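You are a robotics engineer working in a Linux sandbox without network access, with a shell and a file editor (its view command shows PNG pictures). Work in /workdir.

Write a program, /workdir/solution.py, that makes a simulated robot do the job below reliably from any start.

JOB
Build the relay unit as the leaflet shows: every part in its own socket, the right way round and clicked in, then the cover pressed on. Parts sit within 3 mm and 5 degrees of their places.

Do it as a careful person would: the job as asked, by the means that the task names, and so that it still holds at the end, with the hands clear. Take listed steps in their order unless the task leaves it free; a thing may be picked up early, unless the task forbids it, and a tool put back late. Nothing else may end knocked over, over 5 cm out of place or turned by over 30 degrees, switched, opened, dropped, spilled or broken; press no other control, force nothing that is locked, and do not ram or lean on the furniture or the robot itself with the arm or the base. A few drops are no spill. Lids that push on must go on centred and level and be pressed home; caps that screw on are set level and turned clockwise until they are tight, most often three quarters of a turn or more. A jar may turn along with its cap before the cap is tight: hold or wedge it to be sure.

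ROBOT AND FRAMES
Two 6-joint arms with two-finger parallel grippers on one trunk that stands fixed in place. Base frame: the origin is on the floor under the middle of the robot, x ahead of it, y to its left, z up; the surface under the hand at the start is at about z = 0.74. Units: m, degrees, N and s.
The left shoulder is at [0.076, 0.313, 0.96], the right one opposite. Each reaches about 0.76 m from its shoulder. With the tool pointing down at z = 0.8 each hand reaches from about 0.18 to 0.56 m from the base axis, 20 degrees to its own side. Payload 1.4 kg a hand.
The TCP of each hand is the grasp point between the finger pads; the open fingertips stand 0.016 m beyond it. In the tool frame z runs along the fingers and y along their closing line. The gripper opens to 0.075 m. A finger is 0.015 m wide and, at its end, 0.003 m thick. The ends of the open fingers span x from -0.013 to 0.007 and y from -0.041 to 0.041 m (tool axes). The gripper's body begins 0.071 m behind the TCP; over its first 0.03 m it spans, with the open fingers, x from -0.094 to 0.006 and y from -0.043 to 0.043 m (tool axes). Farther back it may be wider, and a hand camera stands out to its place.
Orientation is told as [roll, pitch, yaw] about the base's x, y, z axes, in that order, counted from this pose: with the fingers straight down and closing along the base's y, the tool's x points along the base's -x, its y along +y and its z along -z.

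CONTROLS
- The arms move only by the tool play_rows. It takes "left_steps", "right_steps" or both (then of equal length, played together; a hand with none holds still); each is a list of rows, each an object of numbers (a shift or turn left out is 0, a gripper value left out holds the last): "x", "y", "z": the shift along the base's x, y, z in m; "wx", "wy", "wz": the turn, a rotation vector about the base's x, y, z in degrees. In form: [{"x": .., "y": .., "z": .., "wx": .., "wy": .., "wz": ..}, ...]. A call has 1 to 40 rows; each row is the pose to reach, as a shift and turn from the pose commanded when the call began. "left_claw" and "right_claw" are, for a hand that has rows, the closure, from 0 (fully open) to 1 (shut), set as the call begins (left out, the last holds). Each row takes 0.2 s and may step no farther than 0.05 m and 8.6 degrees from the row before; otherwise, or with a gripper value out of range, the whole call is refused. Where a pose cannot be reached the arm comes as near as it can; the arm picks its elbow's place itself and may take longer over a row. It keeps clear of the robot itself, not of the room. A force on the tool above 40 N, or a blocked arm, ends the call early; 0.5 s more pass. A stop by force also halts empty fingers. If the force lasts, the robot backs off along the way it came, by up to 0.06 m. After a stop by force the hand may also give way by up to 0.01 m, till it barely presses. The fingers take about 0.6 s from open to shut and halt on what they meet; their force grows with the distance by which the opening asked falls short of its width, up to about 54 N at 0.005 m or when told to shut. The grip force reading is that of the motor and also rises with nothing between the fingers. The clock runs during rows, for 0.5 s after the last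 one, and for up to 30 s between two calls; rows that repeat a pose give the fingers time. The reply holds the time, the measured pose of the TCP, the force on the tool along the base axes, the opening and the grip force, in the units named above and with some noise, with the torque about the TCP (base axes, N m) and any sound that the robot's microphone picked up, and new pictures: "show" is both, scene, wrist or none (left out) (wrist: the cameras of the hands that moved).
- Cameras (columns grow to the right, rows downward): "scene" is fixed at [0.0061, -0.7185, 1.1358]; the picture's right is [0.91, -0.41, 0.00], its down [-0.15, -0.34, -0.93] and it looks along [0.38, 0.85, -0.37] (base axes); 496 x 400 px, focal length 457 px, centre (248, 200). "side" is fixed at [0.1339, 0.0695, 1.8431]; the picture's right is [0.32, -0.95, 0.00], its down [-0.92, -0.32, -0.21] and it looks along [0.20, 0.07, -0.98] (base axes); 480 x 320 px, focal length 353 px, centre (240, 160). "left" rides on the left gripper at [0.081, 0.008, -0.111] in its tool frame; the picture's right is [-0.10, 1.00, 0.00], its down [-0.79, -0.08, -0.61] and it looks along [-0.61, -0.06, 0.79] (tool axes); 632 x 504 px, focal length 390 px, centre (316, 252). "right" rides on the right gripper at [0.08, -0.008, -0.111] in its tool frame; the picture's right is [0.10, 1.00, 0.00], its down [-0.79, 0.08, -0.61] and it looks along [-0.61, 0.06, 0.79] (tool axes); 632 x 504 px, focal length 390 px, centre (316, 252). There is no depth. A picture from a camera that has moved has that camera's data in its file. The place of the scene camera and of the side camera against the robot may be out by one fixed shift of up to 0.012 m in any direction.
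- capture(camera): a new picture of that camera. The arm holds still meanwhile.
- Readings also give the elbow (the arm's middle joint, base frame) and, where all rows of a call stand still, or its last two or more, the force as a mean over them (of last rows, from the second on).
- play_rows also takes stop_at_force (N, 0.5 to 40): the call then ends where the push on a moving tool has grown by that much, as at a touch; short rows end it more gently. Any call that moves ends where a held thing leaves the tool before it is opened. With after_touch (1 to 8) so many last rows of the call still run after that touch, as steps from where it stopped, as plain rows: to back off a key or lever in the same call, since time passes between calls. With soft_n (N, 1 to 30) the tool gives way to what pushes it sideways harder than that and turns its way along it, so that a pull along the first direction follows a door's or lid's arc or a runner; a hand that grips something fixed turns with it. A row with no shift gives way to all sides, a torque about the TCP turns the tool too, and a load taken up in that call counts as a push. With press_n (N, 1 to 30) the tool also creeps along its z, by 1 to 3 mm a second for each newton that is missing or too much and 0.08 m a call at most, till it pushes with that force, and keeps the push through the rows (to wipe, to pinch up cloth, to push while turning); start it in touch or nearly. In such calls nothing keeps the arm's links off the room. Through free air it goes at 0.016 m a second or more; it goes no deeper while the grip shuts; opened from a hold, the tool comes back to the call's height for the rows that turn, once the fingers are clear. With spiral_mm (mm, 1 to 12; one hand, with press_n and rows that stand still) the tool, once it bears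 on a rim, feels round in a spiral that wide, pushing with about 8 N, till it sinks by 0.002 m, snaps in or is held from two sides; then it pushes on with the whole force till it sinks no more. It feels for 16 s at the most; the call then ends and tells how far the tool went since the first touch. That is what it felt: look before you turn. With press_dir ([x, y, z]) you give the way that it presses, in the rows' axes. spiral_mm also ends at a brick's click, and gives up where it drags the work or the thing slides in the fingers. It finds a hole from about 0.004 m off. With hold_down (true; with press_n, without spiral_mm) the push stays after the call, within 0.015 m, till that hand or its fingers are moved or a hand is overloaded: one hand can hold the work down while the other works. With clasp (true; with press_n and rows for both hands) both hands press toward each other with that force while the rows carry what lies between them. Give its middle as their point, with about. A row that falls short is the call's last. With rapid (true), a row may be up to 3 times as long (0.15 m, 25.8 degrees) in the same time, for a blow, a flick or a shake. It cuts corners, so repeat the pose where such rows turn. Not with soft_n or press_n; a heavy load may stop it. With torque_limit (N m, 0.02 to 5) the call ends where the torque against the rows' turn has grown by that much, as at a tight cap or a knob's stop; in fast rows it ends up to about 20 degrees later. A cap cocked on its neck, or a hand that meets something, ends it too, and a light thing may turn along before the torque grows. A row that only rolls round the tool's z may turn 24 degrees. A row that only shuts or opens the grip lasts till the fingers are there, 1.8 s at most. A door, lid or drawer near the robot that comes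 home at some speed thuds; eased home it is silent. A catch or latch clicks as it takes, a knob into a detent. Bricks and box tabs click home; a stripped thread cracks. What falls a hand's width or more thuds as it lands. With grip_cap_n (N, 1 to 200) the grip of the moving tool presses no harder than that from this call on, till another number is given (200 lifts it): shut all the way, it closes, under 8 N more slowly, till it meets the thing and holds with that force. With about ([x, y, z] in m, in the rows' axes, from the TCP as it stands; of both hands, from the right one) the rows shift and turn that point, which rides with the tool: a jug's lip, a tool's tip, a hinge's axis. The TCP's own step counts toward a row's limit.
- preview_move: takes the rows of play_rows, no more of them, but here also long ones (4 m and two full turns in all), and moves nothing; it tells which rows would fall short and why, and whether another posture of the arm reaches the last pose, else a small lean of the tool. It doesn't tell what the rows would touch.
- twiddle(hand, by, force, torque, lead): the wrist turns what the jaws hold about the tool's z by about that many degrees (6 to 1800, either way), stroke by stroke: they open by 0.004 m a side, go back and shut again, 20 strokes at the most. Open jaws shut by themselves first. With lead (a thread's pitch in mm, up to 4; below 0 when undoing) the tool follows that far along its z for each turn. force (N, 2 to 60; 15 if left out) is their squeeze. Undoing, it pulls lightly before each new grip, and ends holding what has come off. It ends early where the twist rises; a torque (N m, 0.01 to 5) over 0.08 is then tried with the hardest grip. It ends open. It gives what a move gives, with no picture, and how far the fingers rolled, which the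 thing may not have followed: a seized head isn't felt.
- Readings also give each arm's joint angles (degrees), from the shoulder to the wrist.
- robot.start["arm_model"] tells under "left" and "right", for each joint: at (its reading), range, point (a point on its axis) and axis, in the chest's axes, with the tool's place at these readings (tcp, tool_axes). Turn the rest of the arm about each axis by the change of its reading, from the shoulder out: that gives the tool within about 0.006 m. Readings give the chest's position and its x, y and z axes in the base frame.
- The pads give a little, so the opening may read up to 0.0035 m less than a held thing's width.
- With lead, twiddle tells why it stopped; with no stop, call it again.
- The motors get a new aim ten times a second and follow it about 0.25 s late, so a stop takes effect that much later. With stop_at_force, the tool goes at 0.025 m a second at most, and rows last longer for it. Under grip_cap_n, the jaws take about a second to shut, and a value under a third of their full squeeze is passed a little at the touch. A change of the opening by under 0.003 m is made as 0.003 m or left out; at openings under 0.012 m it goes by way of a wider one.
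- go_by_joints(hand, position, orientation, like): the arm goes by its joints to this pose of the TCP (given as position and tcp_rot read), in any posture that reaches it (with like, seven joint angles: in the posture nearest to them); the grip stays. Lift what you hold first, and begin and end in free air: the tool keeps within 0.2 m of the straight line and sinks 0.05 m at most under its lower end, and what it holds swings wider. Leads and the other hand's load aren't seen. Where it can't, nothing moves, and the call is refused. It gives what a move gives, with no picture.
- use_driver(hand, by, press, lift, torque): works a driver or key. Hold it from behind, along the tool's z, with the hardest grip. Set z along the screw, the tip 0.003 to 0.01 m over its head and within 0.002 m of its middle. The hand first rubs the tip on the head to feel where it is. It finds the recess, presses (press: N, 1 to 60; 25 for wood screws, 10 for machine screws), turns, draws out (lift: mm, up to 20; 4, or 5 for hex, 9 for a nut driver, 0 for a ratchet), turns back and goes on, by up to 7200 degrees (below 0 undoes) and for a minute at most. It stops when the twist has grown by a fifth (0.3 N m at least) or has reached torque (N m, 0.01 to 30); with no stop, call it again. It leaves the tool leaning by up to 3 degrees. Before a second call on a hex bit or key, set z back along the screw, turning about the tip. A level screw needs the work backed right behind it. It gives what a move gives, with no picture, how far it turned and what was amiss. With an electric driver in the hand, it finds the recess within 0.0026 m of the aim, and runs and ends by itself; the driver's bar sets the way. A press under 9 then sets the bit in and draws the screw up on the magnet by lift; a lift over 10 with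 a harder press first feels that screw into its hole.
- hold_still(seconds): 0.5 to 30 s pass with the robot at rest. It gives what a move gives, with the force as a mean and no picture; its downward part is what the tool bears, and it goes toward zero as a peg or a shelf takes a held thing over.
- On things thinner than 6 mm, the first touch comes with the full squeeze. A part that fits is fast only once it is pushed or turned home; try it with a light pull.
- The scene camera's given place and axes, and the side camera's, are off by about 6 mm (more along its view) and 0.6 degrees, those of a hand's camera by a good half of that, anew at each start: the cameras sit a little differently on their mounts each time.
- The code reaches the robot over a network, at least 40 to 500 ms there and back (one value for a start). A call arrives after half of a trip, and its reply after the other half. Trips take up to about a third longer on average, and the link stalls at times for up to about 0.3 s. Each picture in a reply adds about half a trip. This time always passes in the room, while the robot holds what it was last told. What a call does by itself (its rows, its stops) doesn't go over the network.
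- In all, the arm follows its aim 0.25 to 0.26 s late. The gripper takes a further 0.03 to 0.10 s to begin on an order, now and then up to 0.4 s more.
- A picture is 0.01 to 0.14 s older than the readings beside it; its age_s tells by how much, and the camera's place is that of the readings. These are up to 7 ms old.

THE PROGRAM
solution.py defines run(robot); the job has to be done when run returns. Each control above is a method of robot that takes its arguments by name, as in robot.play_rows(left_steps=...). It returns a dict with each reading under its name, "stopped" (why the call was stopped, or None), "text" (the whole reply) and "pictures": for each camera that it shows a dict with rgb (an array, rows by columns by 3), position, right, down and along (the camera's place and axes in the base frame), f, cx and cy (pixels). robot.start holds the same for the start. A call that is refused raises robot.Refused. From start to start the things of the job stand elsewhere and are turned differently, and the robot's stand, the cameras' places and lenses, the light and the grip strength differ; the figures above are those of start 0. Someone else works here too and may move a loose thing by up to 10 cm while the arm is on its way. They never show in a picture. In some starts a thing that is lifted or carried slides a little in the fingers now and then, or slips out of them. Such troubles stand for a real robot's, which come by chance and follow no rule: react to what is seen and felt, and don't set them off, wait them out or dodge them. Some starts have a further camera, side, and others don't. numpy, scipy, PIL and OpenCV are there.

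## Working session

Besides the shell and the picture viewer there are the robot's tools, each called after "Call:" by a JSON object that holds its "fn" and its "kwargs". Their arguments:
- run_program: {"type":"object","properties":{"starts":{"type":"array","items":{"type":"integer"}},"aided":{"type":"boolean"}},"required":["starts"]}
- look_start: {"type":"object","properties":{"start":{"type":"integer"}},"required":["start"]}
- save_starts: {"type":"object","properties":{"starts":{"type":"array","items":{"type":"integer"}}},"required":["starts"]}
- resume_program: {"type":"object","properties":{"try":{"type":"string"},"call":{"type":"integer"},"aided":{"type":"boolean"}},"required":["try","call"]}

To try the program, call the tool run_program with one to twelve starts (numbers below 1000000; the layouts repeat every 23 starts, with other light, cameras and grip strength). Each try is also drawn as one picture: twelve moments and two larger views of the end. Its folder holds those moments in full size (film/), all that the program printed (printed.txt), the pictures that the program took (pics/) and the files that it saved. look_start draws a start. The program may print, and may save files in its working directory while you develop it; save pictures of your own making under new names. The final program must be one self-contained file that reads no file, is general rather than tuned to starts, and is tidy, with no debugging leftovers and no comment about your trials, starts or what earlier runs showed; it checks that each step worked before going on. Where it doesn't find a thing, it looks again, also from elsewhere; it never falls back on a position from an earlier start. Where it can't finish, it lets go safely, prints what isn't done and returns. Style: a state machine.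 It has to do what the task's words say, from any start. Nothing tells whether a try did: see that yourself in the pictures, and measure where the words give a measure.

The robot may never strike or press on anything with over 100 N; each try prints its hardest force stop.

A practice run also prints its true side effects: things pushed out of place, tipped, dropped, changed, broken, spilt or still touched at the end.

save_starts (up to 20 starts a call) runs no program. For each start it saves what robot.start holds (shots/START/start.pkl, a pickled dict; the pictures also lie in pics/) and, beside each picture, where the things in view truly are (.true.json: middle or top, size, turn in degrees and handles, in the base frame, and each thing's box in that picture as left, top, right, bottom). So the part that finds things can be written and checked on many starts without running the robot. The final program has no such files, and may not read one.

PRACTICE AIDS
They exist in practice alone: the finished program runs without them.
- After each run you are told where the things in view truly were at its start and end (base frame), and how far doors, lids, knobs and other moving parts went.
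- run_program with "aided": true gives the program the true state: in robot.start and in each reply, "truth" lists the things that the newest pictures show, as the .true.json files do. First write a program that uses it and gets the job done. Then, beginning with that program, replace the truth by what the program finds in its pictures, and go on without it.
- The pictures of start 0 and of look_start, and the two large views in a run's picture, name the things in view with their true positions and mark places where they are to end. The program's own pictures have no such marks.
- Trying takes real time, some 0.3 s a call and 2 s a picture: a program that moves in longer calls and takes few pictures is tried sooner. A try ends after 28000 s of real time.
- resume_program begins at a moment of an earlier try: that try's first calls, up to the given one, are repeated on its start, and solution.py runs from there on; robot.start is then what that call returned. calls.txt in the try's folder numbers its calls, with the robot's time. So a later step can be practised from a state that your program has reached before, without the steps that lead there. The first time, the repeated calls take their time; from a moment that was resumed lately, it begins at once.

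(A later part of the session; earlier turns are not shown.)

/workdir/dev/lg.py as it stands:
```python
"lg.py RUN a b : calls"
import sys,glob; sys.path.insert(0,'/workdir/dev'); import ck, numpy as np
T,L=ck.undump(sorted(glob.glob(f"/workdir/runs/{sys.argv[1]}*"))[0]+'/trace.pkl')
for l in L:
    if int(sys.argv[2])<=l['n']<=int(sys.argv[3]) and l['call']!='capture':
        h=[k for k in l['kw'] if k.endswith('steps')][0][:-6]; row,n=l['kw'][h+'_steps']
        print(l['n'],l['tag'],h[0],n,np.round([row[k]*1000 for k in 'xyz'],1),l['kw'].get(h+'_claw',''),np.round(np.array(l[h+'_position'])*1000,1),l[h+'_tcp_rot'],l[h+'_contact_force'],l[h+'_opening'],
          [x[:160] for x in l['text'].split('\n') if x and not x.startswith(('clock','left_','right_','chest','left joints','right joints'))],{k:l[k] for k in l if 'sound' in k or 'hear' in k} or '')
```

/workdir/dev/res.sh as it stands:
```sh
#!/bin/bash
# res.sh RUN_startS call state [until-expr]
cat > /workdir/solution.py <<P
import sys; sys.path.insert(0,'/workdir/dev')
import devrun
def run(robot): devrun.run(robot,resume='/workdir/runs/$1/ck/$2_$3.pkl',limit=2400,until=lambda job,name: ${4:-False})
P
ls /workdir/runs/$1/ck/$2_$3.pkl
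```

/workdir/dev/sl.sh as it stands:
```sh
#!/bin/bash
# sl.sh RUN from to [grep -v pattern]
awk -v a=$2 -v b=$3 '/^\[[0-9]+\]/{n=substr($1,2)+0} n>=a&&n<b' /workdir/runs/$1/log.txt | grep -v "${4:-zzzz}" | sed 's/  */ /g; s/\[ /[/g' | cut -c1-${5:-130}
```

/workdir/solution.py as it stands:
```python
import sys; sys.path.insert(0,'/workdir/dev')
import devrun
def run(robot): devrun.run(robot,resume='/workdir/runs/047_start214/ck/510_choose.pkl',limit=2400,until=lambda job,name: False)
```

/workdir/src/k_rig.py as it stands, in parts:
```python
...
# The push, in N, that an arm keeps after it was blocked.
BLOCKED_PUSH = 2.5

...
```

```bash
cd /workdir; cat src/i_reach.py
```

```text
from h_scene import *

# ----------------------------------------------------------------------------- room to move

TIP = np.array([1.4, 0.0, 16.0])
BODY = [box(104, 116, -93, -59, -42), box(64, 64, -190, -93, -44), box(50, 56, -143, -93, 88), box(90, 26, -136, -112, 25)]
# Balls that stand for the limbs: number of the link, place in it, radius.
LIMBS = ([(1, (0, 0, z), 48) for z in (140, 200, 264)] + [(2, (-55, 0, z), 42) for z in (50, 110, 170)]
         + [(3, (0, 0, 0), 45), (4, (0, 0, 0), 42), (6, (-42, 0, -85), 70), (6, (88, 0, -118), 38)])
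LIMB_RADII = np.array([radius for _, _, radius in LIMBS], float)
FOREARM = slice(3, 8)


def gripper_cloud():
    """Points on the gripper, the play that each needs, and the side of the finger that carries it (0: none)."""
    rows = []
    for z in (16, 13, 9.5, 5.5, 1, -4, -10, -17, -25, -35, -47):
        front, back, inner, outer = (np.interp(-z, -FINGER[:, 0], column) for column in FINGER.T[1:])
        for x in np.linspace(back, front, min(6, math.ceil((front - back) / 4) + 1)):
            rows += [(x, side * y, z, 0.03 * (16 - z), side) for side in (-1, 1) for y in (inner, outer)]
    rows += [(*point, 3, 0) for solid in BODY for point in solid.skin(45)]
    rows = np.array(rows, np.float32)
    return rows[:, :3], rows[:, 3], rows[:, 4]


CLOUD, CLOUD_PLAY, CLOUD_SIDE = gripper_cloud()


def carry_all(poses, points):
    """carry for an array of poses."""
    poses = poses.astype(np.float32)
    return points.astype(np.float32) @ poses[:, :3, :3].transpose(0, 2, 1) + poses[:, None, :3, 3]


def inverses(poses):
    out = np.tile(np.eye(4), (len(poses), 1, 1))
    out[:, :3, :3] = poses[:, :3, :3].transpose(0, 2, 1)
    out[:, :3, 3:] = -out[:, :3, :3] @ poses[:, :3, 3:]
    return out


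def moved(poses, offsets):
    out = poses.copy()
    out[..., :3, 3] += offsets
    return out


def gripper_points(poses, openings):
    spread = np.multiply.outer(np.broadcast_to(openings, len(poses)) / 2, CLOUD_SIDE).astype(np.float32)
    return carry_all(poses, CLOUD) + spread[..., None] * poses[:, None, :3, 1].astype(np.float32)


def gripper_distance(points, openings):
    """A lower bound of the distance from the gripper, for sets of points in its frame."""
    x, y, z = np.ascontiguousarray(np.moveaxis(points, -1, 0))
    y, depth = np.abs(y), 16 - z
    across = y - np.reshape(openings, (-1, 1)).astype(np.float32) / 2
    back, outer = np.minimum(-3.2 - 0.89 * depth, 36.3 - 1.65 * depth), np.maximum(2.1 + 0.175 * depth, 0.42 * depth - 4.8)
    least = functools.reduce(np.maximum, (-depth, depth - 78, x - 8, (back - x) * 0.76, -across, across - outer))
    for solid in BODY:
        (left, _, low), (right, side, high) = solid.low.tolist(), solid.high.tolist()
        least = np.minimum(least, functools.reduce(np.maximum, (left - x, x - right, y - side, low - z, z - high)))
    return least


def limb_points(hand, joints):
    chain = links(hand, joints)
    return np.stack([chain[link][..., :3, :] @ (*place, 1) for link, place, _ in LIMBS], -2)


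def strain(joints, care=1.0):
    """Cost of postures: none in the middle of the joints' ranges, infinite near their ends and with a straight elbow."""
    margins = np.minimum(joints - LOW_LIMIT, HIGH_LIMIT - joints)
    possible = (margins.min(-1) > 3 * care) & (joints[..., 2] > 20 + 12 * care)
    margins[..., 2] = np.minimum(margins[..., 2], (joints[..., 2] - 26) * 0.55)
    margins[..., 4] = (margins[..., 4] - 6) * 0.6
    return np.where(possible, (np.maximum(20 - margins, 0) ** 2).sum(-1) / 100, np.inf)


def tight(room, least, care=1.0):
    """Cost of having little room."""
    return np.where(room >= least * care, (1.3 * least / np.maximum(room, least / 3)) ** 2, np.inf)


class Arm:
    """One arm: its readings, the pose that it aims at, its camera's mount and what it holds."""

    def __init__(self, name, calibration):
        self.name, self.calibration = name, calibration
        self.reading = self.aim = self.mount = None
        self.opening, self.shut, self.force, self.gain = OPEN, False, np.zeros(3), np.ones(3)
        self.held = self.grasp = None

    @property
    def tool(self):
        return self.calibration.true_pose(self.name, joints_for(self.name, self.reading))

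    @property
    def home(self):
        return shift(280, SIDE[self.name] * 430, TABLE + 210) @ spin(2, SIDE[self.name] * 30) @ spin(1, 180)

    @property
    def emptied(self):
        """Whether the fingers have shut farther than the grasp allows."""
        return self.opening < max(self.grasp.width - 4.5, 0.6)

    def joints(self, poses):
        return joints_for(self.name, inverse(self.calibration.foot_error(self.name)) @ poses)

    def poses(self, joints):
        return self.calibration.foot_error(self.name) @ links(self.name, joints)[-1]

    def angles(self, poses):
        """The joint angles as the motors count them; the elbow's is straighter by the reach that the drift costs."""
        joints = self.joints(moved(poses, -self.calibration.drift(self.name))) - self.calibration.errors[self.name][:6]
        loss = np.abs(self.calibration.outward_drift(self.name, joints[..., 0])) / (UPPER_ARM + FOREARM_LENGTH)
        span = np.minimum(np.cos(np.radians(joints[..., 2] - STRAIGHT) / 2) + loss, 1)
        joints[..., 2] = STRAIGHT + 2 * np.degrees(np.arccos(span))
        return joints

    def strain(self, poses, care=1.0):
        return strain(self.angles(poses), care)

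    def within_reach(self, pose):
        """The pose, tipped about the fingertips as little as it takes to keep the joints off their ends."""
        x, y, _ = pose[:3, 3] - shoulder(self.name)
        foot = shift(*carry(pose, TIP)) @ spin(2, math.degrees(math.atan2(y, x)))
        poses = foot @ spins(1, np.array(sorted(range(-24, 25, 2), key=abs))) @ inverse(foot) @ pose
        angles = self.angles(poses)
        margins = np.minimum(angles - LOW_LIMIT, HIGH_LIMIT - angles)[:, 2:4] - (14, 3)
        return poses[np.minimum(margins.min(1), 0).argmax()]

    def softness(self, poses):
        """How many mm the arm gives for each newton that pushes up on the fingertips."""
        chain, tips = links(self.name, self.joints(poses)), poses[:, :3, :3] @ TIP + poses[:, :3, 3]
        levers = [np.cross(link[:, :3, axis], tips - link[:, :3, 3])[:, 2] for link, (axis, _) in zip(chain, JOINT_AXES)]
        return (1 / JOINT_STIFFNESS) @ np.square(levers) / 1000

    def room(self, poses, openings, solids, far=15.0):
        """How far the gripper and the limbs stay from solids at each pose."""
        limbs = limb_points(self.name, self.joints(poses))[:, FOREARM]
        return np.minimum(clearance(gripper_points(poses, openings), CLOUD_PLAY, solids, far),
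                          clearance(limbs, LIMB_RADII[FOREARM], solids, far))

    def load_room(self, poses, solids, far=15.0):
        """The same for the thing that is held."""
        if self.held is None:
            return np.full(len(poses), far)
        return clearance(carry_all(poses @ inverse(self.grasp.pose), self.held.kind.skin), 0.0, solids, far)

    def room_to(self, other, poses):
        """How far it stays from the other arm."""
        points = gripper_points(inverse(other.tool) @ poses, self.opening)
        grippers = (gripper_distance(points, other.opening) - CLOUD_PLAY).min(1)
        return np.minimum(grippers, limb_room(self, poses, other, other.tool[None]))

    def roomy_poses(self, pose, solids):
        """A few poses near a cramped one that have room round them."""
        steps = np.array([(*step, 0, 0) for step in itertools.product((0, -9, 9, -20, 20), repeat=4)])
        poses = self.poses(self.joints(pose) + steps[np.argsort(np.linalg.norm(steps, axis=1), kind="stable")])
        room = np.minimum(self.room(poses, self.opening, solids, 30), self.load_room(poses, solids, 30))
        return poses[(room > 20) & np.isfinite(self.strain(poses))][:15:3]

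    def courses(self, start, goal):
        """Ways by the joints from one pose to another, raised more and more, as functions of the share done."""
        first, last = self.joints(start), self.joints(goal)

        def course(lift, back, shares):
            poses = self.poses(first + shares[:, None] * (last - first))
            inward = unit((shoulder(self.name) - poses[:, :3, 3]) * (1, 1, 0))
            rise = lift * np.sin(math.pi / 2 * np.minimum(1, 4 * np.minimum(shares, 1 - shares)))
            return moved(poses, rise[:, None] * (UP + back * inward))

        return [functools.partial(course, 0, 0)] + [
            functools.partial(course, lift, back) for lift in (30, 70, 120) for back in (0, 0.5, 1.2)]

    def way(self, start, goal, groups, other, wanted):
        """Poses along a way that keeps the wanted room to each group of solids, except near its ends; or None.

        The first group is the trunk, which counts less strictly since the arm keeps clear of it by itself.
        """
        shares, slack = np.linspace(0, 1, 61), np.array([[9.0]] + [[1.5]] * len(groups))
        for course in self.courses(start, goal):
            poses = course(shares)
            room = np.array([np.minimum(self.room(poses, self.opening, solids, 30), self.load_room(poses, solids, 30))
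                             for solids in groups] + [self.room_to(other, poses)])
            gone, left = (np.linalg.norm(poses[:, :3, 3] - pose[:3, 3], axis=1) for pose in (start, goal))
            first, last = np.minimum(room[:, :1], wanted) - slack, np.minimum(room[:, -1:], wanted) - slack
            needed = np.minimum(wanted, np.minimum(first + gone * wanted / 150, last + left * wanted / 150))
            joints = self.angles(poses)
            low, high = np.min([LOW_LIMIT + 3, *joints[[0, -1]]], 0), np.max([HIGH_LIMIT - 3, *joints[[0, -1]]], 0)
            straightest = min(STRAIGHT + 1, *joints[[0, -1], 2] - 1)
            if (room >= needed).all() and (joints > low - 1).all() and (joints < high + 1).all() and joints[:, 2].min() > straightest:
                steps = np.array([apart(a, b) for a, b in zip(poses, poses[1:])]) / (34, 6.5)
                effort = np.r_[0, np.cumsum(np.maximum(steps.max(1), np.abs(np.diff(joints, axis=0)).max(1) / 9) + 1e-6)]
                marks = np.linspace(0, effort[-1], math.ceil(effort[-1]) + 1)[1:]
                return list(course(np.interp(marks, effort, shares)))
        return None

    def viewpoints(self, point, distance, solids, earlier):
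        """Tool poses from which the camera sees a point beyond the fingers, and their costs.

        Views from the earlier camera places cost more.
        """
        x, y, _ = point - shoulder(self.name)
        grid = np.array(list(itertools.product(range(-60, 61, 20), range(-30, 41, 10), range(-90, 91, 30), (1, 1.25, 1.6))))
        turns = spins(2, grid[:, 0]) @ spins(1, 180 - grid[:, 1]) @ spins(2, grid[:, 0] + grid[:, 2])
        turns = spin(2, math.degrees(math.atan2(y, x))) @ turns
        camera = inverse(self.mount)
        ray = camera[:3, :3] @ unit((0, -0.31, 1))
        sight = turns[:, :3, :3] @ ray
        eyes = point - sight * distance * grid[:, 3:]
        poses = moved(turns, eyes - turns[:, :3, :3] @ camera[:3, 3])
        costs = self.strain(poses) + 5 * (grid[:, 3] - 1) + 12 * (sight[:, 2] + 0.88) ** 2 + (grid[:, 2] / 150) ** 2
        for eye in earlier:
            costs += 5 * np.exp(-(np.linalg.norm(sight - unit(point - eye), axis=1) / 0.45) ** 2)
        good = np.nonzero(np.isfinite(costs))[0]
        lines = point - sight[good, None] * np.linspace(12, 150, 30)[:, None]
        blocked = clearance(lines, 0.0, [solid for solid in solids if solid.distance(point[None])[0] > 3], 8.0) < 2
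        return poses[good], costs[good] + 4 * blocked + tight(self.room(poses[good], self.opening, solids, 30), 14)


def limb_room(arm, poses, other, other_poses):
    """How far the limbs of two arms stay from each other and from the other gripper."""
    own, theirs = limb_points(arm.name, arm.joints(poses)), limb_points(other.name, other.joints(other_poses))
    gaps = np.linalg.norm(own[:, :, None] - theirs[:, None], axis=3) - LIMB_RADII - LIMB_RADII[:, None]
    gaps[:, -2:, -2:] = np.inf
    return gaps.min((1, 2)) - 15
```

```bash
cd /workdir; ls runs/048_start214/ck | grep -E '^(7[789]|80)'; dev/sl.sh 048_start214 785 806 'zzz' 170
```

```text
781_hold.pkl
782_insert.pkl
794_push.pkl
798_release.pkl
801_choose.pkl
801_inspect.pkl
804_pick.pkl
[794] 287s push green fuse
 hidden 21 109
 thing unit 0.67 [-0.9 -1.2 -1.9 -0.3 0.1 -0.1]
 leant [0.4 0.5 3.2 -1.9 -0.1 -0.2] [0.9 -1.2 11. ]
 pushed 17 [1.7 -0.5 -0.9] 0
 pushed 23 [3.3 -2.2 0.9] 1
[798] 293s release green fuse
[801] 295s choose terminal block
[801] 308s inspect terminal block
 first 220.63 0.80 [-0. 1. -0.] [392.4 -62.4 747. ]
[804] 315s pick terminal block
 plan right hand over 4.64 tilt 0.00 grasp 0.69 15.70 0.00
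 thing terminal block 0.76 [0.2 0.6 0.2 0.2 0.4 0.5]
 thing terminal block 0.73 [-0.3 0.6 0.4 0. 0.5 -0.3]
 close in 14 [-1.6 0.6 -1.9] 1.67 0.71
 thing terminal block 0.69 [-0.6 1. 1.3 -0.4 -0.4 0.5]
 close in 14 [-1.2 1. -0.2] 1.58 0.39
 thing terminal block 0.72 [-0.1 0.6 0.5 -0.2 -0.1 0.5]
 close in 14 [-0.8 0.6 0.1] 1.03 0.12
 down [-0. 0.3 -0.2] 0.00
 gripped 14.90 of 15.70 off [-0. 0.3 0.2 0.1 0.1 -0.1]
```

```bash
cd /workdir; dev/res.sh 048_start214 794 push "name=='pick'"; python dev/lg.py 048_start214 794 804 | cut -c1-260
```

```text
/workdir/runs/048_start214/ck/794_push.pkl
795 push l 7 [-38.6  18.6 -45. ]  [559.7  29.4 785.7] [0.6, -33.4, -2.9] [0.9, -1.2, 11.0] 0.0175 [] 
797 push l 7 [-40.3  19.9 -38.9]  [562.4  29.2 788.7] [0.3, -34.3, -2.1] [1.7, -0.5, -0.9] 0.0175 ['stops so far: 1', 'stopped in row 7 (left hand): the arm was blocked; the commanded pose is now the measured one'] 
798 push l 14 [-110.    53.8 -110.8]  [561.9  29.6 783.2] [0.6, -34.0, -2.2] [3.3, -2.2, 0.9] 0.0175 ['heard: snap', 'stops so far: 2', 'stopped in row 14 (left hand): the arm was blocked; the commanded pose is now the measured one'] {'heard': 'snap'}
799 release l 4 [ 0. -0.  0.]  [561.7  29.4 783.2] [0.6, -33.9, -2.2] [0.2, 0.2, 0.5] 0.0175 ['stops so far: 2'] 
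800 release l 1 [0. 0. 0.] 0.6693333333333333 [558.1  31.3 781.2] [0.9, -32.8, -2.4] [-0.2, -0.1, 1.6] 0.0246 ['stops so far: 2'] 
801 release l 6 [-3.7  2.  28. ]  [548.1  34.6 798.3] [1.8, -30.0, -3.4] [-0.9, 0.0, -1.0] 0.0246 ['stops so far: 2'] 
802 inspect l 18 [-272.   392.3  148.1]  [278.1 427.4 951.8] [-0.3, 2.6, 28.2] [1.8, 0.2, 0.6] 0.0246 ['stops so far: 2'] 
803 inspect r 15 [ 123.   388.9 -152.3]  [402.5 -42.7 798.9] [1.6, -11.2, 34.0] [-3.6, -1.4, 0.2] 0.0267 ['stops so far: 2'] 
```

Call:
{"fn": "resume_program", "kwargs": {"try": "048_start214", "call": 794, "aided": true}}

```text
start 214: the program ran to its end; ended at 1546 s after 10 calls; force stops 0; side effects: none; picture: runs/049_start214/film.png
truly, at the start (base frame, m): relay board middle [0.418, 0.469, 0.766], turned -81.0 degrees; orange relay middle [0.637, 0.463, 0.754], turned 126.0 degrees; red fuse middle [0.429, 0.104, 0.742], turned -70.0 degrees; terminal block middle [0.394, -0.061, 0.747], turned -88.0 degrees; blue relay middle [0.57, 0.341, 0.763], turned -90.0 degrees; yellow fuse middle [0.632, 0.041, 0.742], turned 111.0 degrees; terminal block middle [0.342, -0.081, 0.747], turned 46.0 degrees; blue relay middle [0.559, 0.256, 0.754], turned -90.0 degrees; blue fuse middle [0.795, -0.233, 0.742], turned -108.0 degrees; terminal block middle [0.408, -0.008, 0.747], turned 115.0 degrees; orange relay middle [0.753, 0.395, 0.746], turned 65.0 degrees; green fuse middle [0.704, -0.09, 0.742], turned -140.0 degrees; terminal block middle [0.701, 0.083, 0.747], turned 60.0 degrees; radio module middle [0.662, 0.527, 0.748], turned 53.0 degrees; heat sink middle [0.347, 0.139, 0.75], turned -84.0 degrees; clear cover middle [0.414, -0.262, 0.763], turned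 81.0 degrees
truly, at the end (base frame, m): relay board middle [0.534, 0.1, 0.775], turned -90.0 degrees; orange relay middle [0.534, 0.172, 0.78], turned -90.0 degrees; terminal block middle [0.394, -0.061, 0.747], turned -88.0 degrees; blue relay middle [0.534, 0.141, 0.78], turned -90.0 degrees; yellow fuse middle [0.573, 0.141, 0.775], turned -90.0 degrees; terminal block middle [0.342, -0.081, 0.747], turned 46.0 degrees; blue relay middle [0.534, 0.059, 0.78], turned -91.0 degrees; blue fuse middle [0.573, 0.059, 0.775], turned 90.0 degrees; terminal block middle [0.449, -0.079, 0.747], turned 115.0 degrees; orange relay middle [0.534, 0.028, 0.78], turned -90.0 degrees; green fuse middle [0.573, 0.028, 0.775], turned -91.0 degrees; terminal block middle [0.701, 0.083, 0.747], turned 60.0 degrees; radio module middle [0.662, 0.527, 0.748], turned 53.0 degrees; heat sink middle [0.347, 0.139, 0.75], turned -84.0 degrees; clear cover middle [0.414, -0.262, 0.763], turned 81.0 degrees; relay unit housing middle [0.533, 0.1, 0.76], turned -90.0 degrees
calls 804 troubles 0 left 7 28s
```

```bash
cd /workdir; python dev/lg.py 049_start214 794 804 | cut -c1-260; cat runs/049_start214/log.txt | tail -12
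```

```text
795 push l 7 [-38.6  18.6 -45. ]  [559.6  29.3 785.8] [0.6, -33.4, -2.8] [0.5, 0.7, 9.7] 0.0175 [] 
797 push l 7 [-40.4  19.8 -38.8]  [562.7  29.5 788.7] [0.6, -34.0, -2.0] [0.5, -1.5, -0.2] 0.0175 ['stops so far: 1', 'stopped in row 7 (left hand): the arm was blocked; the commanded pose is now the measured one'] 
798 push l 13 [-99.2  48.3 -96.2]  [562.   29.7 783.7] [-0.2, -34.0, -0.9] [1.9, -0.5, 0.6] 0.0175 ['heard: snap', 'stops so far: 2', 'stopped in row 13 (left hand): the arm was blocked; the commanded pose is now the measured one'] {'heard': 'snap'}
799 release l 4 [10.8 -5.1 14.9]  [562.2  30.3 784.6] [-0.1, -33.9, -1.1] [0.8, -0.7, -0.8] 0.0175 ['stops so far: 2'] 
800 release l 1 [0. 0. 0.] 0.6693333333333333 [563.3  29.1 786.1] [-0.3, -34.1, -1.0] [0.2, -0.5, -0.8] 0.0246 ['stops so far: 2'] 
801 release l 7 [ 1.4 -0.2 44.5]  [567.4  26.9 831.8] [-0.7, -34.9, -1.1] [0.0, -0.1, -1.1] 0.0246 ['stops so far: 2'] 
802 inspect l 18 [-285.7  397.8  121.2]  [283.4 425.7 959.1] [-0.7, 1.2, 28.4] [2.3, 0.1, 0.1] 0.0246 ['stops so far: 2'] 
803 inspect r 15 [ 123.   388.9 -152.3]  [402.5 -43.  799.1] [1.8, -11.4, 34.0] [-1.9, -1.7, 0.5] 0.0267 ['stops so far: 2'] 
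[794] 0s push green fuse
    hidden 21 109
    thing unit 0.64 [-0.7 -1.3 -1.8 -0.5  0.1  0.1]
    leant [ 0.5  0.3  3.3 -1.7 -0.  -0.3] [0.5 0.7 9.7]
    pushed 17 [ 0.5 -1.5 -0.2] 0
    pushed 23 [ 1.9 -0.5  0.6] 1
[798] 5s release green fuse
    lifted [ 3.8 -2.6  3.7]
[801] 7s choose terminal block
[801] 22s inspect terminal block
    first 236.57 0.81 [-0.  1. -0.] [391.6 -62.1 747.1]
```

```bash
cd /workdir; sed -i 's/^BLOCKED_PUSH = 2.5/BLOCKED_PUSH = 2.0/' src/k_rig.py; cp dev/stub.py solution.py; cat solution.py; cp -r src old/src_049; python -c "print([(s,s%23) for s in range(230,253)])"
```

```text
import sys; sys.path.insert(0,'/workdir/dev')
import devrun
def run(robot): devrun.run(robot,limit=2200)
[(230, 0), (231, 1), (232, 2), (233, 3), (234, 4), (235, 5), (236, 6), (237, 7), (238, 8), (239, 9), (240, 10), (241, 11), (242, 12), (243, 13), (244, 14), (245, 15), (246, 16), (247, 17), (248, 18), (249, 19), (250, 20), (251, 21), (252, 22)]
```

Call:
{"fn": "run_program", "kwargs": {"starts": [241,237,230,232,234,236,238,240,243,245,247,249], "aided": true}}

```text
start 241: the program ran to its end; ended at 2383 s after 1302 calls; force stops 0; side effects: none; picture: runs/050_start241/film.png
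truly, at the start (base frame, m): relay board middle [0.326, 0.154, 0.765], turned 91.0 degrees; orange relay middle [0.742, 0.327, 0.746], turned -168.0 degrees; red fuse middle [0.59, -0.182, 0.742], turned -21.0 degrees; terminal block middle [0.361, -0.083, 0.747], turned 61.0 degrees; blue relay middle [0.645, 0.139, 0.746], turned -169.0 degrees; yellow fuse middle [0.619, -0.259, 0.75], turned 59.0 degrees; terminal block middle [0.714, -0.292, 0.747], turned 28.0 degrees; blue relay middle [0.588, 0.098, 0.751], turned -90.0 degrees; blue fuse middle [0.478, -0.361, 0.742], turned -149.0 degrees; terminal block middle [0.557, -0.276, 0.755], turned 33.0 degrees; orange relay middle [0.688, 0.235, 0.746], turned 133.0 degrees; green fuse middle [0.586, -0.126, 0.742], turned -61.0 degrees; terminal block middle [0.394, -0.434, 0.747], turned 159.0 degrees; radio module middle [0.506, 0.332, 0.751], turned 48.0 degrees; heat sink middle [0.298, -0.068, 0.75], turned 30.0 degrees; clear cover middle [0.36, -0.288, 0.763], turned 82.0 degrees
truly, at the end (base frame, m): relay board middle [0.483, -0.051, 0.775], turned -90.0 degrees; orange relay middle [0.483, -0.123, 0.78], turned -90.0 degrees; red fuse middle [0.522, 0.021, 0.775], turned 90.0 degrees; terminal block middle [0.441, -0.009, 0.775], turned -90.0 degrees; blue relay middle [0.483, -0.092, 0.78], turned -90.0 degrees; yellow fuse middle [0.522, -0.01, 0.775], turned 89.0 degrees; terminal block middle [0.441, -0.122, 0.775], turned -90.0 degrees; blue relay middle [0.483, -0.01, 0.78], turned -90.0 degrees; terminal block middle [0.441, -0.091, 0.775], turned -90.0 degrees; orange relay middle [0.483, 0.021, 0.78], turned -90.0 degrees; green fuse middle [0.522, -0.123, 0.775], turned 90.0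 degrees; terminal block middle [0.441, 0.022, 0.775], turned -90.0 degrees; radio module middle [0.522, -0.051, 0.773], turned -90.0 degrees; heat sink middle [0.442, -0.05, 0.775], turned -89.0 degrees; clear cover middle [0.483, -0.05, 0.787], turned 90.0 degrees; board rest middle [0.382, 0.254, 0.748], turned -88.0 degrees
calls 1302 troubles 5 left 0 2499s

start 237: the program ran to its end; ended at 2845 s after 1406 calls; force stops 0; side effects: none; picture: runs/050_start237/film.png
truly, at the start (base frame, m): relay board middle [0.418, 0.469, 0.766], turned -81.0 degrees; orange relay middle [0.637, 0.463, 0.754], turned 126.0 degrees; red fuse middle [0.429, 0.104, 0.742], turned -70.0 degrees; terminal block middle [0.394, -0.061, 0.747], turned -88.0 degrees; blue relay middle [0.57, 0.341, 0.763], turned -90.0 degrees; yellow fuse middle [0.632, 0.041, 0.742], turned 111.0 degrees; terminal block middle [0.342, -0.081, 0.747], turned 46.0 degrees; blue relay middle [0.559, 0.256, 0.754], turned -90.0 degrees; blue fuse middle [0.795, -0.233, 0.742], turned -108.0 degrees; terminal block middle [0.408, -0.008, 0.747], turned 115.0 degrees; orange relay middle [0.753, 0.395, 0.746], turned 65.0 degrees; green fuse middle [0.704, -0.09, 0.742], turned -140.0 degrees; terminal block middle [0.701, 0.083, 0.747], turned 60.0 degrees; radio module middle [0.662, 0.527, 0.748], turned 53.0 degrees; heat sink middle [0.347, 0.139, 0.75], turned -84.0 degrees; clear cover middle [0.414, -0.262, 0.763], turned 81.0 degrees
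truly, at the end (base frame, m): relay board middle [0.533, 0.1, 0.775], turned -90.0 degrees; orange relay middle [0.533, 0.172, 0.78], turned -90.0 degrees; red fuse middle [0.572, 0.172, 0.775], turned -90.0 degrees; terminal block middle [0.491, 0.173, 0.775], turned -91.0 degrees; blue relay middle [0.533, 0.141, 0.78], turned -89.0 degrees; yellow fuse middle [0.572, 0.141, 0.775], turned -90.0 degrees; terminal block middle [0.491, 0.142, 0.775], turned -91.0 degrees; blue relay middle [0.533, 0.059, 0.78], turned -90.0 degrees; blue fuse middle [0.572, 0.059, 0.775], turned 89.0 degrees; terminal block middle [0.491, 0.06, 0.775], turned -90.0 degrees; orange relay middle [0.533, 0.028, 0.781], turned -89.0 degrees; green fuse middle [0.572, 0.028, 0.775], turned -91.0 degrees; terminal block middle [0.491, 0.029, 0.775], turned -90.0 degrees; radio module middle [0.572, 0.1, 0.773], turned -90.0 degrees; heat sink middle [0.492, 0.101, 0.775], turned -90.0 degrees; clear cover middle [0.533, 0.1, 0.787], turned 90.0 degrees
calls 1406 troubles 15 left 0 2783s

start 230: the program ran to its end; ended at 1761 s after 932 calls; force stops 0; side effects: none; picture: runs/050_start230/film.png
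truly, at the start (base frame, m): relay board middle [0.284, 0.487, 0.769], turned -57.0 degrees; orange relay middle [0.719, 0.421, 0.746], turned 136.0 degrees; red fuse middle [0.258, -0.068, 0.742], turned -7.0 degrees; terminal block middle [0.257, 0.076, 0.747], turned 67.0 degrees; blue relay middle [0.503, 0.389, 0.754], turned -98.0 degrees; yellow fuse middle [0.579, 0.057, 0.742], turned -33.0 degrees; terminal block middle [0.313, 0.081, 0.747], turned -20.0 degrees; blue relay middle [0.485, 0.277, 0.754], turned 90.0 degrees; blue fuse middle [0.499, -0.274, 0.742], turned 88.0 degrees; terminal block middle [0.649, -0.132, 0.747], turned -105.0 degrees; orange relay middle [0.578, 0.421, 0.751], turned -9.0 degrees; green fuse middle [0.598, -0.219, 0.742], turned -145.0 degrees; terminal block middle [0.445, -0.116, 0.755], turned -105.0 degrees; radio module middle [0.581, 0.207, 0.748], turned 94.0 degrees; heat sink middle [0.566, 0.563, 0.75], turned 51.0 degrees; clear cover middle [0.326, -0.225, 0.763], turned 92.0 degrees
truly, at the end (base frame, m): relay board middle [0.432, 0.15, 0.775], turned -90.0 degrees; orange relay middle [0.432, 0.078, 0.78], turned -90.0 degrees; red fuse middle [0.471, 0.222, 0.775], turned -89.0 degrees; terminal block middle [0.39, 0.109, 0.775], turned -90.0 degrees; blue relay middle [0.432, 0.191, 0.78], turned -90.0 degrees; yellow fuse middle [0.471, 0.191, 0.775], turned 90.0 degrees; terminal block middle [0.39, 0.191, 0.775], turned -90.0 degrees; blue relay middle [0.432, 0.109, 0.78], turned -89.0 degrees; blue fuse middle [0.471, 0.109, 0.775], turned 90.0 degrees; terminal block middle [0.39, 0.078, 0.775], turned -90.0 degrees; orange relay middle [0.432, 0.222, 0.78], turned -90.0 degrees; terminal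 block middle [0.39, 0.222, 0.775], turned -90.0 degrees; radio module middle [0.471, 0.15, 0.773], turned -90.0 degrees; heat sink middle [0.391, 0.15, 0.775], turned -89.0 degrees; clear cover middle [0.433, 0.15, 0.787], turned 90.0 degrees; board rest middle [0.325, 0.445, 0.748], turned -85.0 degrees
calls 932 troubles 0 left 0 2251s

start 232: the program ran to its end; ended at 2190 s after 1097 calls; force stops 0; side effects: none; picture: runs/050_start232/film.png
truly, at the start (base frame, m): relay board middle [0.333, 0.42, 0.769], turned -90.0 degrees; orange relay middle [0.518, 0.523, 0.751], turned 92.0 degrees; red fuse middle [0.567, 0.082, 0.742], turned 32.0 degrees; terminal block middle [0.652, -0.08, 0.747], turned 103.0 degrees; blue relay middle [0.651, 0.423, 0.746], turned 74.0 degrees; yellow fuse middle [0.366, -0.273, 0.742], turned 170.0 degrees; terminal block middle [0.5, -0.023, 0.755], turned -83.0 degrees; blue relay middle [0.524, 0.305, 0.754], turned -138.0 degrees; blue fuse middle [0.687, -0.121, 0.742], turned 172.0 degrees; terminal block middle [0.541, -0.211, 0.755], turned -113.0 degrees; orange relay middle [0.437, 0.457, 0.754], turned 169.0 degrees; green fuse middle [0.329, 0.166, 0.742], turned 46.0 degrees; terminal block middle [0.6, 0.009, 0.747], turned -125.0 degrees; radio module middle [0.534, 0.425, 0.756], turned 0.0 degrees; heat sink middle [0.233, 0.288, 0.75], turned 165.0 degrees; clear cover middle [0.304, -0.095, 0.763], turned -67.0 degrees
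truly, at the end (base frame, m): relay board middle [0.433, 0.151, 0.775], turned -90.0 degrees; orange relay middle [0.433, 0.079, 0.78], turned -90.0 degrees; red fuse middle [0.472, 0.223, 0.775], turned -90.0 degrees; terminal block middle [0.391, 0.11, 0.775], turned -90.0 degrees; blue relay middle [0.433, 0.192, 0.78], turned -90.0 degrees; yellow fuse middle [0.472, 0.192, 0.775], turned 90.0 degrees; terminal block middle [0.391, 0.223, 0.775], turned -90.0 degrees; blue relay middle [0.433, 0.109, 0.781], turned -90.0 degrees; blue fuse middle [0.472, 0.11, 0.775], turned 90.0 degrees; terminal block middle [0.391, 0.192, 0.775], turned -90.0 degrees; orange relay middle [0.433, 0.223, 0.78], turned -90.0 degrees; green fuse middle [0.472, 0.079, 0.775], turned 90.0 degrees; terminal block middle [0.391, 0.079, 0.775], turned -90.0 degrees; radio module middle [0.472, 0.151, 0.773], turned -90.0 degrees; heat sink middle [0.392, 0.151, 0.775], turned 90.0 degrees; clear cover middle [0.433, 0.15, 0.787], turned -90.0 degrees
hand_over: the hands did not meet
calls 1097 troubles 1 left 0 2356s

start 234: the program ran to its end; ended at 1933 s after 1030 calls; force stops 0; side effects: none; picture: runs/050_start234/film.png
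truly, at the start (base frame, m): relay board middle [0.362, 0.248, 0.767], turned 170.0 degrees; orange relay middle [0.541, 0.41, 0.746], turned 64.0 degrees; red fuse middle [0.529, -0.237, 0.75], turned 171.0 degrees; terminal block middle [0.605, 0.134, 0.747], turned 2.0 degrees; blue relay middle [0.53, 0.217, 0.754], turned -45.0 degrees; yellow fuse middle [0.385, -0.126, 0.742], turned 104.0 degrees; terminal block middle [0.545, -0.307, 0.755], turned -78.0 degrees; blue relay middle [0.49, 0.2, 0.763], turned -92.0 degrees; blue fuse middle [0.597, -0.165, 0.75], turned -116.0 degrees; terminal block middle [0.721, -0.311, 0.747], turned -144.0 degrees; orange relay middle [0.661, 0.353, 0.746], turned -144.0 degrees; green fuse middle [0.766, -0.232, 0.742], turned -88.0 degrees; terminal block middle [0.446, -0.27, 0.747], turned -106.0 degrees; radio module middle [0.602, 0.216, 0.751], turned -69.0 degrees; heat sink middle [0.451, 0.139, 0.75], turned 175.0 degrees; clear cover middle [0.339, -0.297, 0.763], turned -86.0 degrees
truly, at the end (base frame, m): relay board middle [0.483, -0.001, 0.775], turned -90.0 degrees; orange relay middle [0.483, 0.071, 0.78], turned -89.0 degrees; red fuse middle [0.522, 0.071, 0.775], turned 90.0 degrees; terminal block middle [0.441, 0.041, 0.775], turned -90.0 degrees; blue relay middle [0.483, -0.042, 0.78], turned -90.0 degrees; yellow fuse middle [0.522, 0.04, 0.775], turned 90.0 degrees; terminal block middle [0.441, 0.072, 0.775], turned -91.0 degrees; blue relay middle [0.483, 0.04, 0.78], turned -90.0 degrees; blue fuse middle [0.522, -0.042, 0.775], turned 90.0 degrees; terminal block middle [0.441, -0.041, 0.775], turned -90.0 degrees; orange relay middle [0.483, -0.073, 0.78], turned -90.0 degrees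; green fuse middle [0.522, -0.073, 0.775], turned 90.0 degrees; terminal block middle [0.441, -0.072, 0.775], turned -90.0 degrees; radio module middle [0.522, -0.001, 0.773], turned -89.0 degrees; heat sink middle [0.442, 0.0, 0.775], turned 90.0 degrees; clear cover middle [0.483, 0.0, 0.787], turned 90.0 degrees
hand_over: the fingers did not close on the terminal block as they should
calls 1030 troubles 0 left 0 2170s

start 236: the program ran to its end; ended at 1809 s after 937 calls; force stops 0; side effects: none; picture: runs/050_start236/film.png
truly, at the start (base frame, m): relay board middle [0.333, 0.174, 0.769], turned 113.0 degrees; orange relay middle [0.478, 0.283, 0.753], turned -180.0 degrees; red fuse middle [0.561, -0.26, 0.75], turned -166.0 degrees; terminal block middle [0.422, -0.229, 0.747], turned -91.0 degrees; blue relay middle [0.479, 0.187, 0.753], turned -180.0 degrees; yellow fuse middle [0.464, -0.408, 0.742], turned -122.0 degrees; terminal block middle [0.565, -0.483, 0.747], turned 79.0 degrees; blue relay middle [0.563, 0.146, 0.754], turned -93.0 degrees; blue fuse middle [0.572, -0.363, 0.75], turned 77.0 degrees; terminal block middle [0.33, -0.181, 0.747], turned 64.0 degrees; orange relay middle [0.64, 0.223, 0.746], turned 65.0 degrees; green fuse middle [0.623, -0.433, 0.742], turned 159.0 degrees; terminal block middle [0.545, -0.409, 0.755], turned -134.0 degrees; radio module middle [0.628, 0.261, 0.749], turned -180.0 degrees; heat sink middle [0.588, 0.082, 0.75], turned -48.0 degrees; clear cover middle [0.363, -0.363, 0.763], turned -94.0 degrees
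truly, at the end (base frame, m): relay board middle [0.483, -0.05, 0.775], turned -90.0 degrees; orange relay middle [0.483, 0.022, 0.78], turned -90.0 degrees; red fuse middle [0.522, 0.022, 0.775], turned 90.0 degrees; terminal block middle [0.441, 0.022, 0.775], turned -90.0 degrees; blue relay middle [0.483, -0.009, 0.78], turned -90.0 degrees; yellow fuse middle [0.522, -0.009, 0.775], turned -90.0 degrees; terminal block middle [0.441, -0.091, 0.775], turned -91.0 degrees; blue relay middle [0.483, -0.091, 0.78], turned -91.0 degrees; blue fuse middle [0.522, -0.091, 0.775], turned 90.0 degrees; terminal block middle [0.441, -0.122, 0.775], turned -91.0 degrees; orange relay middle [0.483, -0.122, 0.78], turned -90.0 degrees; green fuse middle [0.522, -0.122, 0.775], turned -91.0 degrees; terminal block middle [0.441, -0.009, 0.775], turned -91.0 degrees; radio module middle [0.522, -0.05, 0.773], turned -90.0 degrees; heat sink middle [0.442, -0.05, 0.775], turned -90.0 degrees; clear cover middle [0.483, -0.05, 0.787], turned 90.0 degrees
calls 937 troubles 0 left 0 2152s

start 238: the program ran to its end; ended at 2275 s after 987 calls; force stops 0; side effects: none; picture: runs/050_start238/film.png
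truly, at the start (base frame, m): relay board middle [0.313, 0.434, 0.768], turned 101.0 degrees; orange relay middle [0.439, 0.442, 0.746], turned -68.0 degrees; red fuse middle [0.304, 0.107, 0.742], turned 26.0 degrees; terminal block middle [0.44, -0.188, 0.755], turned -16.0 degrees; blue relay middle [0.497, 0.321, 0.754], turned 149.0 degrees; yellow fuse middle [0.583, -0.016, 0.742], turned -148.0 degrees; terminal block middle [0.307, -0.07, 0.747], turned 139.0 degrees; blue relay middle [0.587, 0.116, 0.746], turned -113.0 degrees; blue fuse middle [0.349, -0.078, 0.749], turned 142.0 degrees; terminal block middle [0.333, 0.013, 0.747], turned -147.0 degrees; orange relay middle [0.714, 0.319, 0.746], turned -8.0 degrees; green fuse middle [0.519, -0.371, 0.742], turned 85.0 degrees; terminal block middle [0.617, -0.261, 0.747], turned 44.0 degrees; radio module middle [0.598, 0.312, 0.748], turned 117.0 degrees; heat sink middle [0.472, 0.179, 0.755], turned 81.0 degrees; clear cover middle [0.311, -0.272, 0.763], turned -112.0 degrees
truly, at the end (base frame, m): relay board middle [0.433, 0.049, 0.775], turned -90.0 degrees; orange relay middle [0.433, 0.121, 0.78], turned -90.0 degrees; red fuse middle [0.472, 0.122, 0.775], turned -90.0 degrees; terminal block middle [0.391, 0.121, 0.775], turned -90.0 degrees; blue relay middle [0.433, 0.09, 0.78], turned -90.0 degrees; yellow fuse middle [0.472, 0.091, 0.775], turned 90.0 degrees; terminal block middle [0.391, 0.09, 0.775], turned -90.0 degrees; blue relay middle [0.433, 0.008, 0.78], turned -90.0 degrees; terminal block middle [0.391, 0.008, 0.775], turned -89.0 degrees; orange relay middle [0.433, -0.023, 0.78], turned -89.0 degrees; green fuse middle [0.472, -0.022, 0.775], turned 90.0 degrees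; terminal block middle [0.391, -0.023, 0.775], turned -90.0 degrees; radio module middle [0.472, 0.05, 0.773], turned -90.0 degrees; heat sink middle [0.392, 0.049, 0.775], turned 90.0 degrees; clear cover middle [0.433, 0.05, 0.787], turned -90.0 degrees; board rest middle [0.297, 0.36, 0.748], turned -90.0 degrees
calls 987 troubles 1 left 0 2610s

start 240: the program ran to its end; ended at 2308 s after 1204 calls; force stops 0; side effects: none; picture: runs/050_start240/film.png
truly, at the start (base frame, m): relay board middle [0.401, 0.278, 0.766], turned -13.0 degrees; orange relay middle [0.64, 0.474, 0.746], turned 176.0 degrees; red fuse middle [0.399, 0.026, 0.742], turned -114.0 degrees; terminal block middle [0.335, 0.094, 0.747], turned 11.0 degrees; blue relay middle [0.57, 0.291, 0.763], turned -90.0 degrees; yellow fuse middle [0.357, -0.014, 0.742], turned -83.0 degrees; terminal block middle [0.624, -0.104, 0.755], turned 61.0 degrees; blue relay middle [0.671, 0.165, 0.746], turned -28.0 degrees; blue fuse middle [0.516, -0.214, 0.742], turned 168.0 degrees; terminal block middle [0.438, -0.002, 0.748], turned 104.0 degrees; orange relay middle [0.623, 0.326, 0.754], turned -89.0 degrees; green fuse middle [0.563, -0.218, 0.746], turned -122.0 degrees; terminal block middle [0.772, -0.342, 0.747], turned -22.0 degrees; radio module middle [0.669, 0.059, 0.748], turned 172.0 degrees; heat sink middle [0.761, 0.358, 0.75], turned 145.0 degrees; clear cover middle [0.429, -0.345, 0.763], turned -91.0 degrees
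truly, at the end (base frame, m): relay board middle [0.533, 0.05, 0.775], turned -90.0 degrees; orange relay middle [0.533, -0.022, 0.78], turned -89.0 degrees; red fuse middle [0.571, 0.122, 0.775], turned -90.0 degrees; terminal block middle [0.491, -0.022, 0.775], turned -90.0 degrees; blue relay middle [0.533, 0.091, 0.78], turned -90.0 degrees; yellow fuse middle [0.572, 0.091, 0.775], turned -89.0 degrees; terminal block middle [0.491, 0.091, 0.775], turned -90.0 degrees; blue relay middle [0.533, 0.009, 0.78], turned -90.0 degrees; blue fuse middle [0.572, 0.009, 0.775], turned -91.0 degrees; terminal block middle [0.49, 0.122, 0.775], turned -90.0 degrees; orange relay middle [0.532, 0.122, 0.78], turned -90.0 degrees; green fuse middle [0.572, -0.022, 0.775], turned -90.0 degrees; terminal block middle [0.491, 0.009, 0.775], turned -90.0 degrees; radio module middle [0.572, 0.05, 0.773], turned -90.0 degrees; heat sink middle [0.492, 0.05, 0.775], turned 90.0 degrees; clear cover middle [0.533, 0.05, 0.787], turned 90.0 degrees
calls 1204 troubles 4 left 0 2535s

start 243: the program ran to its end; ended at 1833 s after 987 calls; force stops 0; side effects: none; picture: runs/050_start243/film.png
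truly, at the start (base frame, m): relay board middle [0.341, 0.226, 0.769], turned 171.0 degrees; orange relay middle [0.483, 0.417, 0.746], turned 148.0 degrees; red fuse middle [0.326, 0.009, 0.742], turned -116.0 degrees; terminal block middle [0.315, 0.063, 0.747], turned -114.0 degrees; blue relay middle [0.645, 0.264, 0.746], turned -96.0 degrees; yellow fuse middle [0.647, 0.017, 0.742], turned -96.0 degrees; terminal block middle [0.644, -0.21, 0.747], turned -39.0 degrees; blue relay middle [0.548, 0.223, 0.754], turned -46.0 degrees; blue fuse middle [0.537, -0.153, 0.742], turned 18.0 degrees; terminal block middle [0.628, -0.412, 0.747], turned 63.0 degrees; orange relay middle [0.551, 0.305, 0.754], turned -78.0 degrees; green fuse middle [0.314, -0.092, 0.742], turned -7.0 degrees; terminal block middle [0.546, -0.234, 0.756], turned -79.0 degrees; radio module middle [0.619, 0.364, 0.754], turned 37.0 degrees; heat sink middle [0.522, 0.153, 0.754], turned 122.0 degrees; clear cover middle [0.331, -0.263, 0.763], turned -92.0 degrees
truly, at the end (base frame, m): relay board middle [0.482, -0.001, 0.775], turned -90.0 degrees; orange relay middle [0.482, -0.073, 0.78], turned -90.0 degrees; red fuse middle [0.521, 0.071, 0.775], turned 89.0 degrees; terminal block middle [0.44, 0.071, 0.775], turned -90.0 degrees; blue relay middle [0.482, -0.042, 0.78], turned -90.0 degrees; terminal block middle [0.44, -0.073, 0.775], turned -91.0 degrees; blue relay middle [0.482, 0.04, 0.78], turned -89.0 degrees; blue fuse middle [0.521, -0.042, 0.775], turned -90.0 degrees; terminal block middle [0.44, -0.042, 0.775], turned -90.0 degrees; orange relay middle [0.482, 0.071, 0.78], turned -91.0 degrees; green fuse middle [0.521, -0.073, 0.775], turned 90.0 degrees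; terminal block middle [0.44, 0.04, 0.775], turned -91.0 degrees; radio module middle [0.521, -0.001, 0.773], turned -90.0 degrees; heat sink middle [0.441, -0.001, 0.775], turned 90.0 degrees; clear cover middle [0.482, 0.0, 0.787], turned -90.0 degrees; board rest middle [0.36, 0.278, 0.748], turned -94.0 degrees
calls 987 troubles 0 left 0 2200s

start 245: the program ran to its end; ended at 2411 s after 1202 calls; force stops 0; side effects: none; picture: runs/050_start245/film.png
truly, at the start (base frame, m): relay board middle [0.379, 0.421, 0.769], turned 90.0 degrees; orange relay middle [0.719, 0.481, 0.746], turned -104.0 degrees; red fuse middle [0.666, -0.123, 0.75], turned 176.0 degrees; terminal block middle [0.622, -0.192, 0.755], turned -7.0 degrees; blue relay middle [0.605, 0.385, 0.754], turned 3.0 degrees; yellow fuse middle [0.399, 0.215, 0.742], turned 15.0 degrees; terminal block middle [0.341, -0.108, 0.747], turned -104.0 degrees; blue relay middle [0.655, 0.239, 0.746], turned -125.0 degrees; blue fuse middle [0.429, -0.068, 0.742], turned 141.0 degrees; terminal block middle [0.572, -0.255, 0.747], turned 87.0 degrees; orange relay middle [0.53, 0.439, 0.754], turned -180.0 degrees; green fuse middle [0.372, -0.003, 0.742], turned 102.0 degrees; terminal block middle [0.453, 0.001, 0.747], turned 107.0 degrees; radio module middle [0.674, 0.404, 0.752], turned -130.0 degrees; heat sink middle [0.554, 0.573, 0.75], turned -125.0 degrees; clear cover middle [0.467, -0.195, 0.763], turned -90.0 degrees
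truly, at the end (base frame, m): relay board middle [0.533, 0.151, 0.775], turned -90.0 degrees; orange relay middle [0.533, 0.078, 0.78], turned -90.0 degrees; red fuse middle [0.572, 0.222, 0.775], turned -90.0 degrees; terminal block middle [0.491, 0.079, 0.775], turned -90.0 degrees; blue relay middle [0.533, 0.191, 0.78], turned -90.0 degrees; yellow fuse middle [0.572, 0.191, 0.775], turned -90.0 degrees; terminal block middle [0.491, 0.223, 0.775], turned -90.0 degrees; blue relay middle [0.533, 0.11, 0.78], turned -90.0 degrees; blue fuse middle [0.572, 0.109, 0.775], turned 89.0 degrees; terminal block middle [0.491, 0.11, 0.775], turned -91.0 degrees; orange relay middle [0.533, 0.223, 0.78], turned -90.0 degrees; green fuse middle [0.572, 0.078, 0.775], turned -90.0 degrees; terminal block middle [0.491, 0.192, 0.775], turned -90.0 degrees; radio module middle [0.572, 0.15, 0.773], turned -90.0 degrees; heat sink middle [0.492, 0.151, 0.775], turned 89.0 degrees; clear cover middle [0.533, 0.15, 0.787], turned -90.0 degrees
hand_over: the hands did not meet
calls 1202 troubles 1 left 0 2637s

start 247: the program ran to its end; ended at 1942 s after 919 calls; force stops 0; side effects: none; picture: runs/050_start247/film.png
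truly, at the start (base frame, m): relay board middle [0.358, 0.269, 0.769], turned 50.0 degrees; orange relay middle [0.548, 0.473, 0.746], turned -150.0 degrees; red fuse middle [0.367, 0.0, 0.742], turned -146.0 degrees; terminal block middle [0.641, -0.042, 0.747], turned -28.0 degrees; blue relay middle [0.55, 0.274, 0.754], turned 163.0 degrees; yellow fuse middle [0.334, -0.09, 0.742], turned -96.0 degrees; terminal block middle [0.615, 0.034, 0.747], turned 12.0 degrees; blue relay middle [0.655, 0.233, 0.746], turned -91.0 degrees; blue fuse middle [0.605, -0.173, 0.75], turned -142.0 degrees; terminal block middle [0.639, -0.099, 0.747], turned -175.0 degrees; orange relay middle [0.52, 0.339, 0.763], turned -90.0 degrees; green fuse middle [0.355, -0.047, 0.742], turned -178.0 degrees; terminal block middle [0.427, -0.095, 0.747], turned -134.0 degrees; radio module middle [0.588, 0.215, 0.756], turned -150.0 degrees; heat sink middle [0.339, 0.069, 0.75], turned 19.0 degrees; clear cover middle [0.375, -0.23, 0.763], turned 88.0 degrees
truly, at the end (base frame, m): relay board middle [0.482, 0.05, 0.775], turned -90.0 degrees; orange relay middle [0.482, -0.022, 0.78], turned -90.0 degrees; red fuse middle [0.521, 0.122, 0.775], turned -89.0 degrees; terminal block middle [0.44, -0.022, 0.775], turned -90.0 degrees; blue relay middle [0.482, 0.091, 0.78], turned -90.0 degrees; yellow fuse middle [0.521, 0.091, 0.775], turned -90.0 degrees; terminal block middle [0.44, 0.009, 0.775], turned -90.0 degrees; blue relay middle [0.482, 0.009, 0.78], turned -90.0 degrees; blue fuse middle [0.521, 0.009, 0.775], turned -90.0 degrees; terminal block middle [0.44, 0.091, 0.775], turned -90.0 degrees; orange relay middle [0.482, 0.122, 0.78], turned -90.0 degrees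; green fuse middle [0.521, -0.022, 0.775], turned 90.0 degrees; terminal block middle [0.44, 0.122, 0.775], turned -90.0 degrees; radio module middle [0.521, 0.05, 0.773], turned -90.0 degrees; heat sink middle [0.441, 0.05, 0.775], turned -90.0 degrees; clear cover middle [0.483, 0.05, 0.787], turned 90.0 degrees
calls 919 troubles 0 left 0 1966s

start 249: the program ran to its end; ended at 2269 s after 1025 calls; force stops 0; side effects: none; picture: runs/050_start249/film.png
truly, at the start (base frame, m): relay board middle [0.339, 0.299, 0.766], turned 179.0 degrees; orange relay middle [0.546, 0.456, 0.746], turned 23.0 degrees; red fuse middle [0.523, -0.245, 0.75], turned 52.0 degrees; terminal block middle [0.555, -0.361, 0.747], turned 106.0 degrees; blue relay middle [0.651, 0.276, 0.746], turned -56.0 degrees; yellow fuse middle [0.297, -0.01, 0.742], turned 74.0 degrees; terminal block middle [0.705, -0.319, 0.747], turned -122.0 degrees; blue relay middle [0.561, 0.221, 0.754], turned 79.0 degrees; blue fuse middle [0.669, 0.013, 0.742], turned 123.0 degrees; terminal block middle [0.695, -0.155, 0.747], turned 145.0 degrees; orange relay middle [0.73, 0.366, 0.746], turned 51.0 degrees; green fuse middle [0.444, -0.352, 0.742], turned 63.0 degrees; terminal block middle [0.523, -0.148, 0.755], turned -129.0 degrees; radio module middle [0.672, 0.38, 0.748], turned -106.0 degrees; heat sink middle [0.611, -0.031, 0.75], turned -75.0 degrees; clear cover middle [0.344, -0.255, 0.763], turned -95.0 degrees
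truly, at the end (base frame, m): relay board middle [0.483, 0.049, 0.775], turned -90.0 degrees; orange relay middle [0.483, 0.121, 0.78], turned -90.0 degrees; red fuse middle [0.522, 0.121, 0.775], turned 89.0 degrees; terminal block middle [0.441, 0.09, 0.775], turned -90.0 degrees; blue relay middle [0.483, 0.008, 0.78], turned -91.0 degrees; yellow fuse middle [0.522, 0.09, 0.775], turned 89.0 degrees; terminal block middle [0.441, -0.023, 0.775], turned -90.0 degrees; blue relay middle [0.483, 0.09, 0.78], turned -91.0 degrees; blue fuse middle [0.522, 0.008, 0.775], turned 90.0 degrees; terminal block middle [0.441, 0.008, 0.775], turned -90.0 degrees; orange relay middle [0.483, -0.023, 0.78], turned -90.0 degrees; green fuse middle [0.522, -0.023, 0.775], turned 89.0 degrees; terminal block middle [0.441, 0.121, 0.775], turned -90.0 degrees; radio module middle [0.522, 0.049, 0.773], turned -90.0 degrees; heat sink middle [0.442, 0.049, 0.775], turned -89.0 degrees; clear cover middle [0.483, 0.05, 0.787], turned -90.0 degrees
calls 1025 troubles 2 left 0 2422s
```

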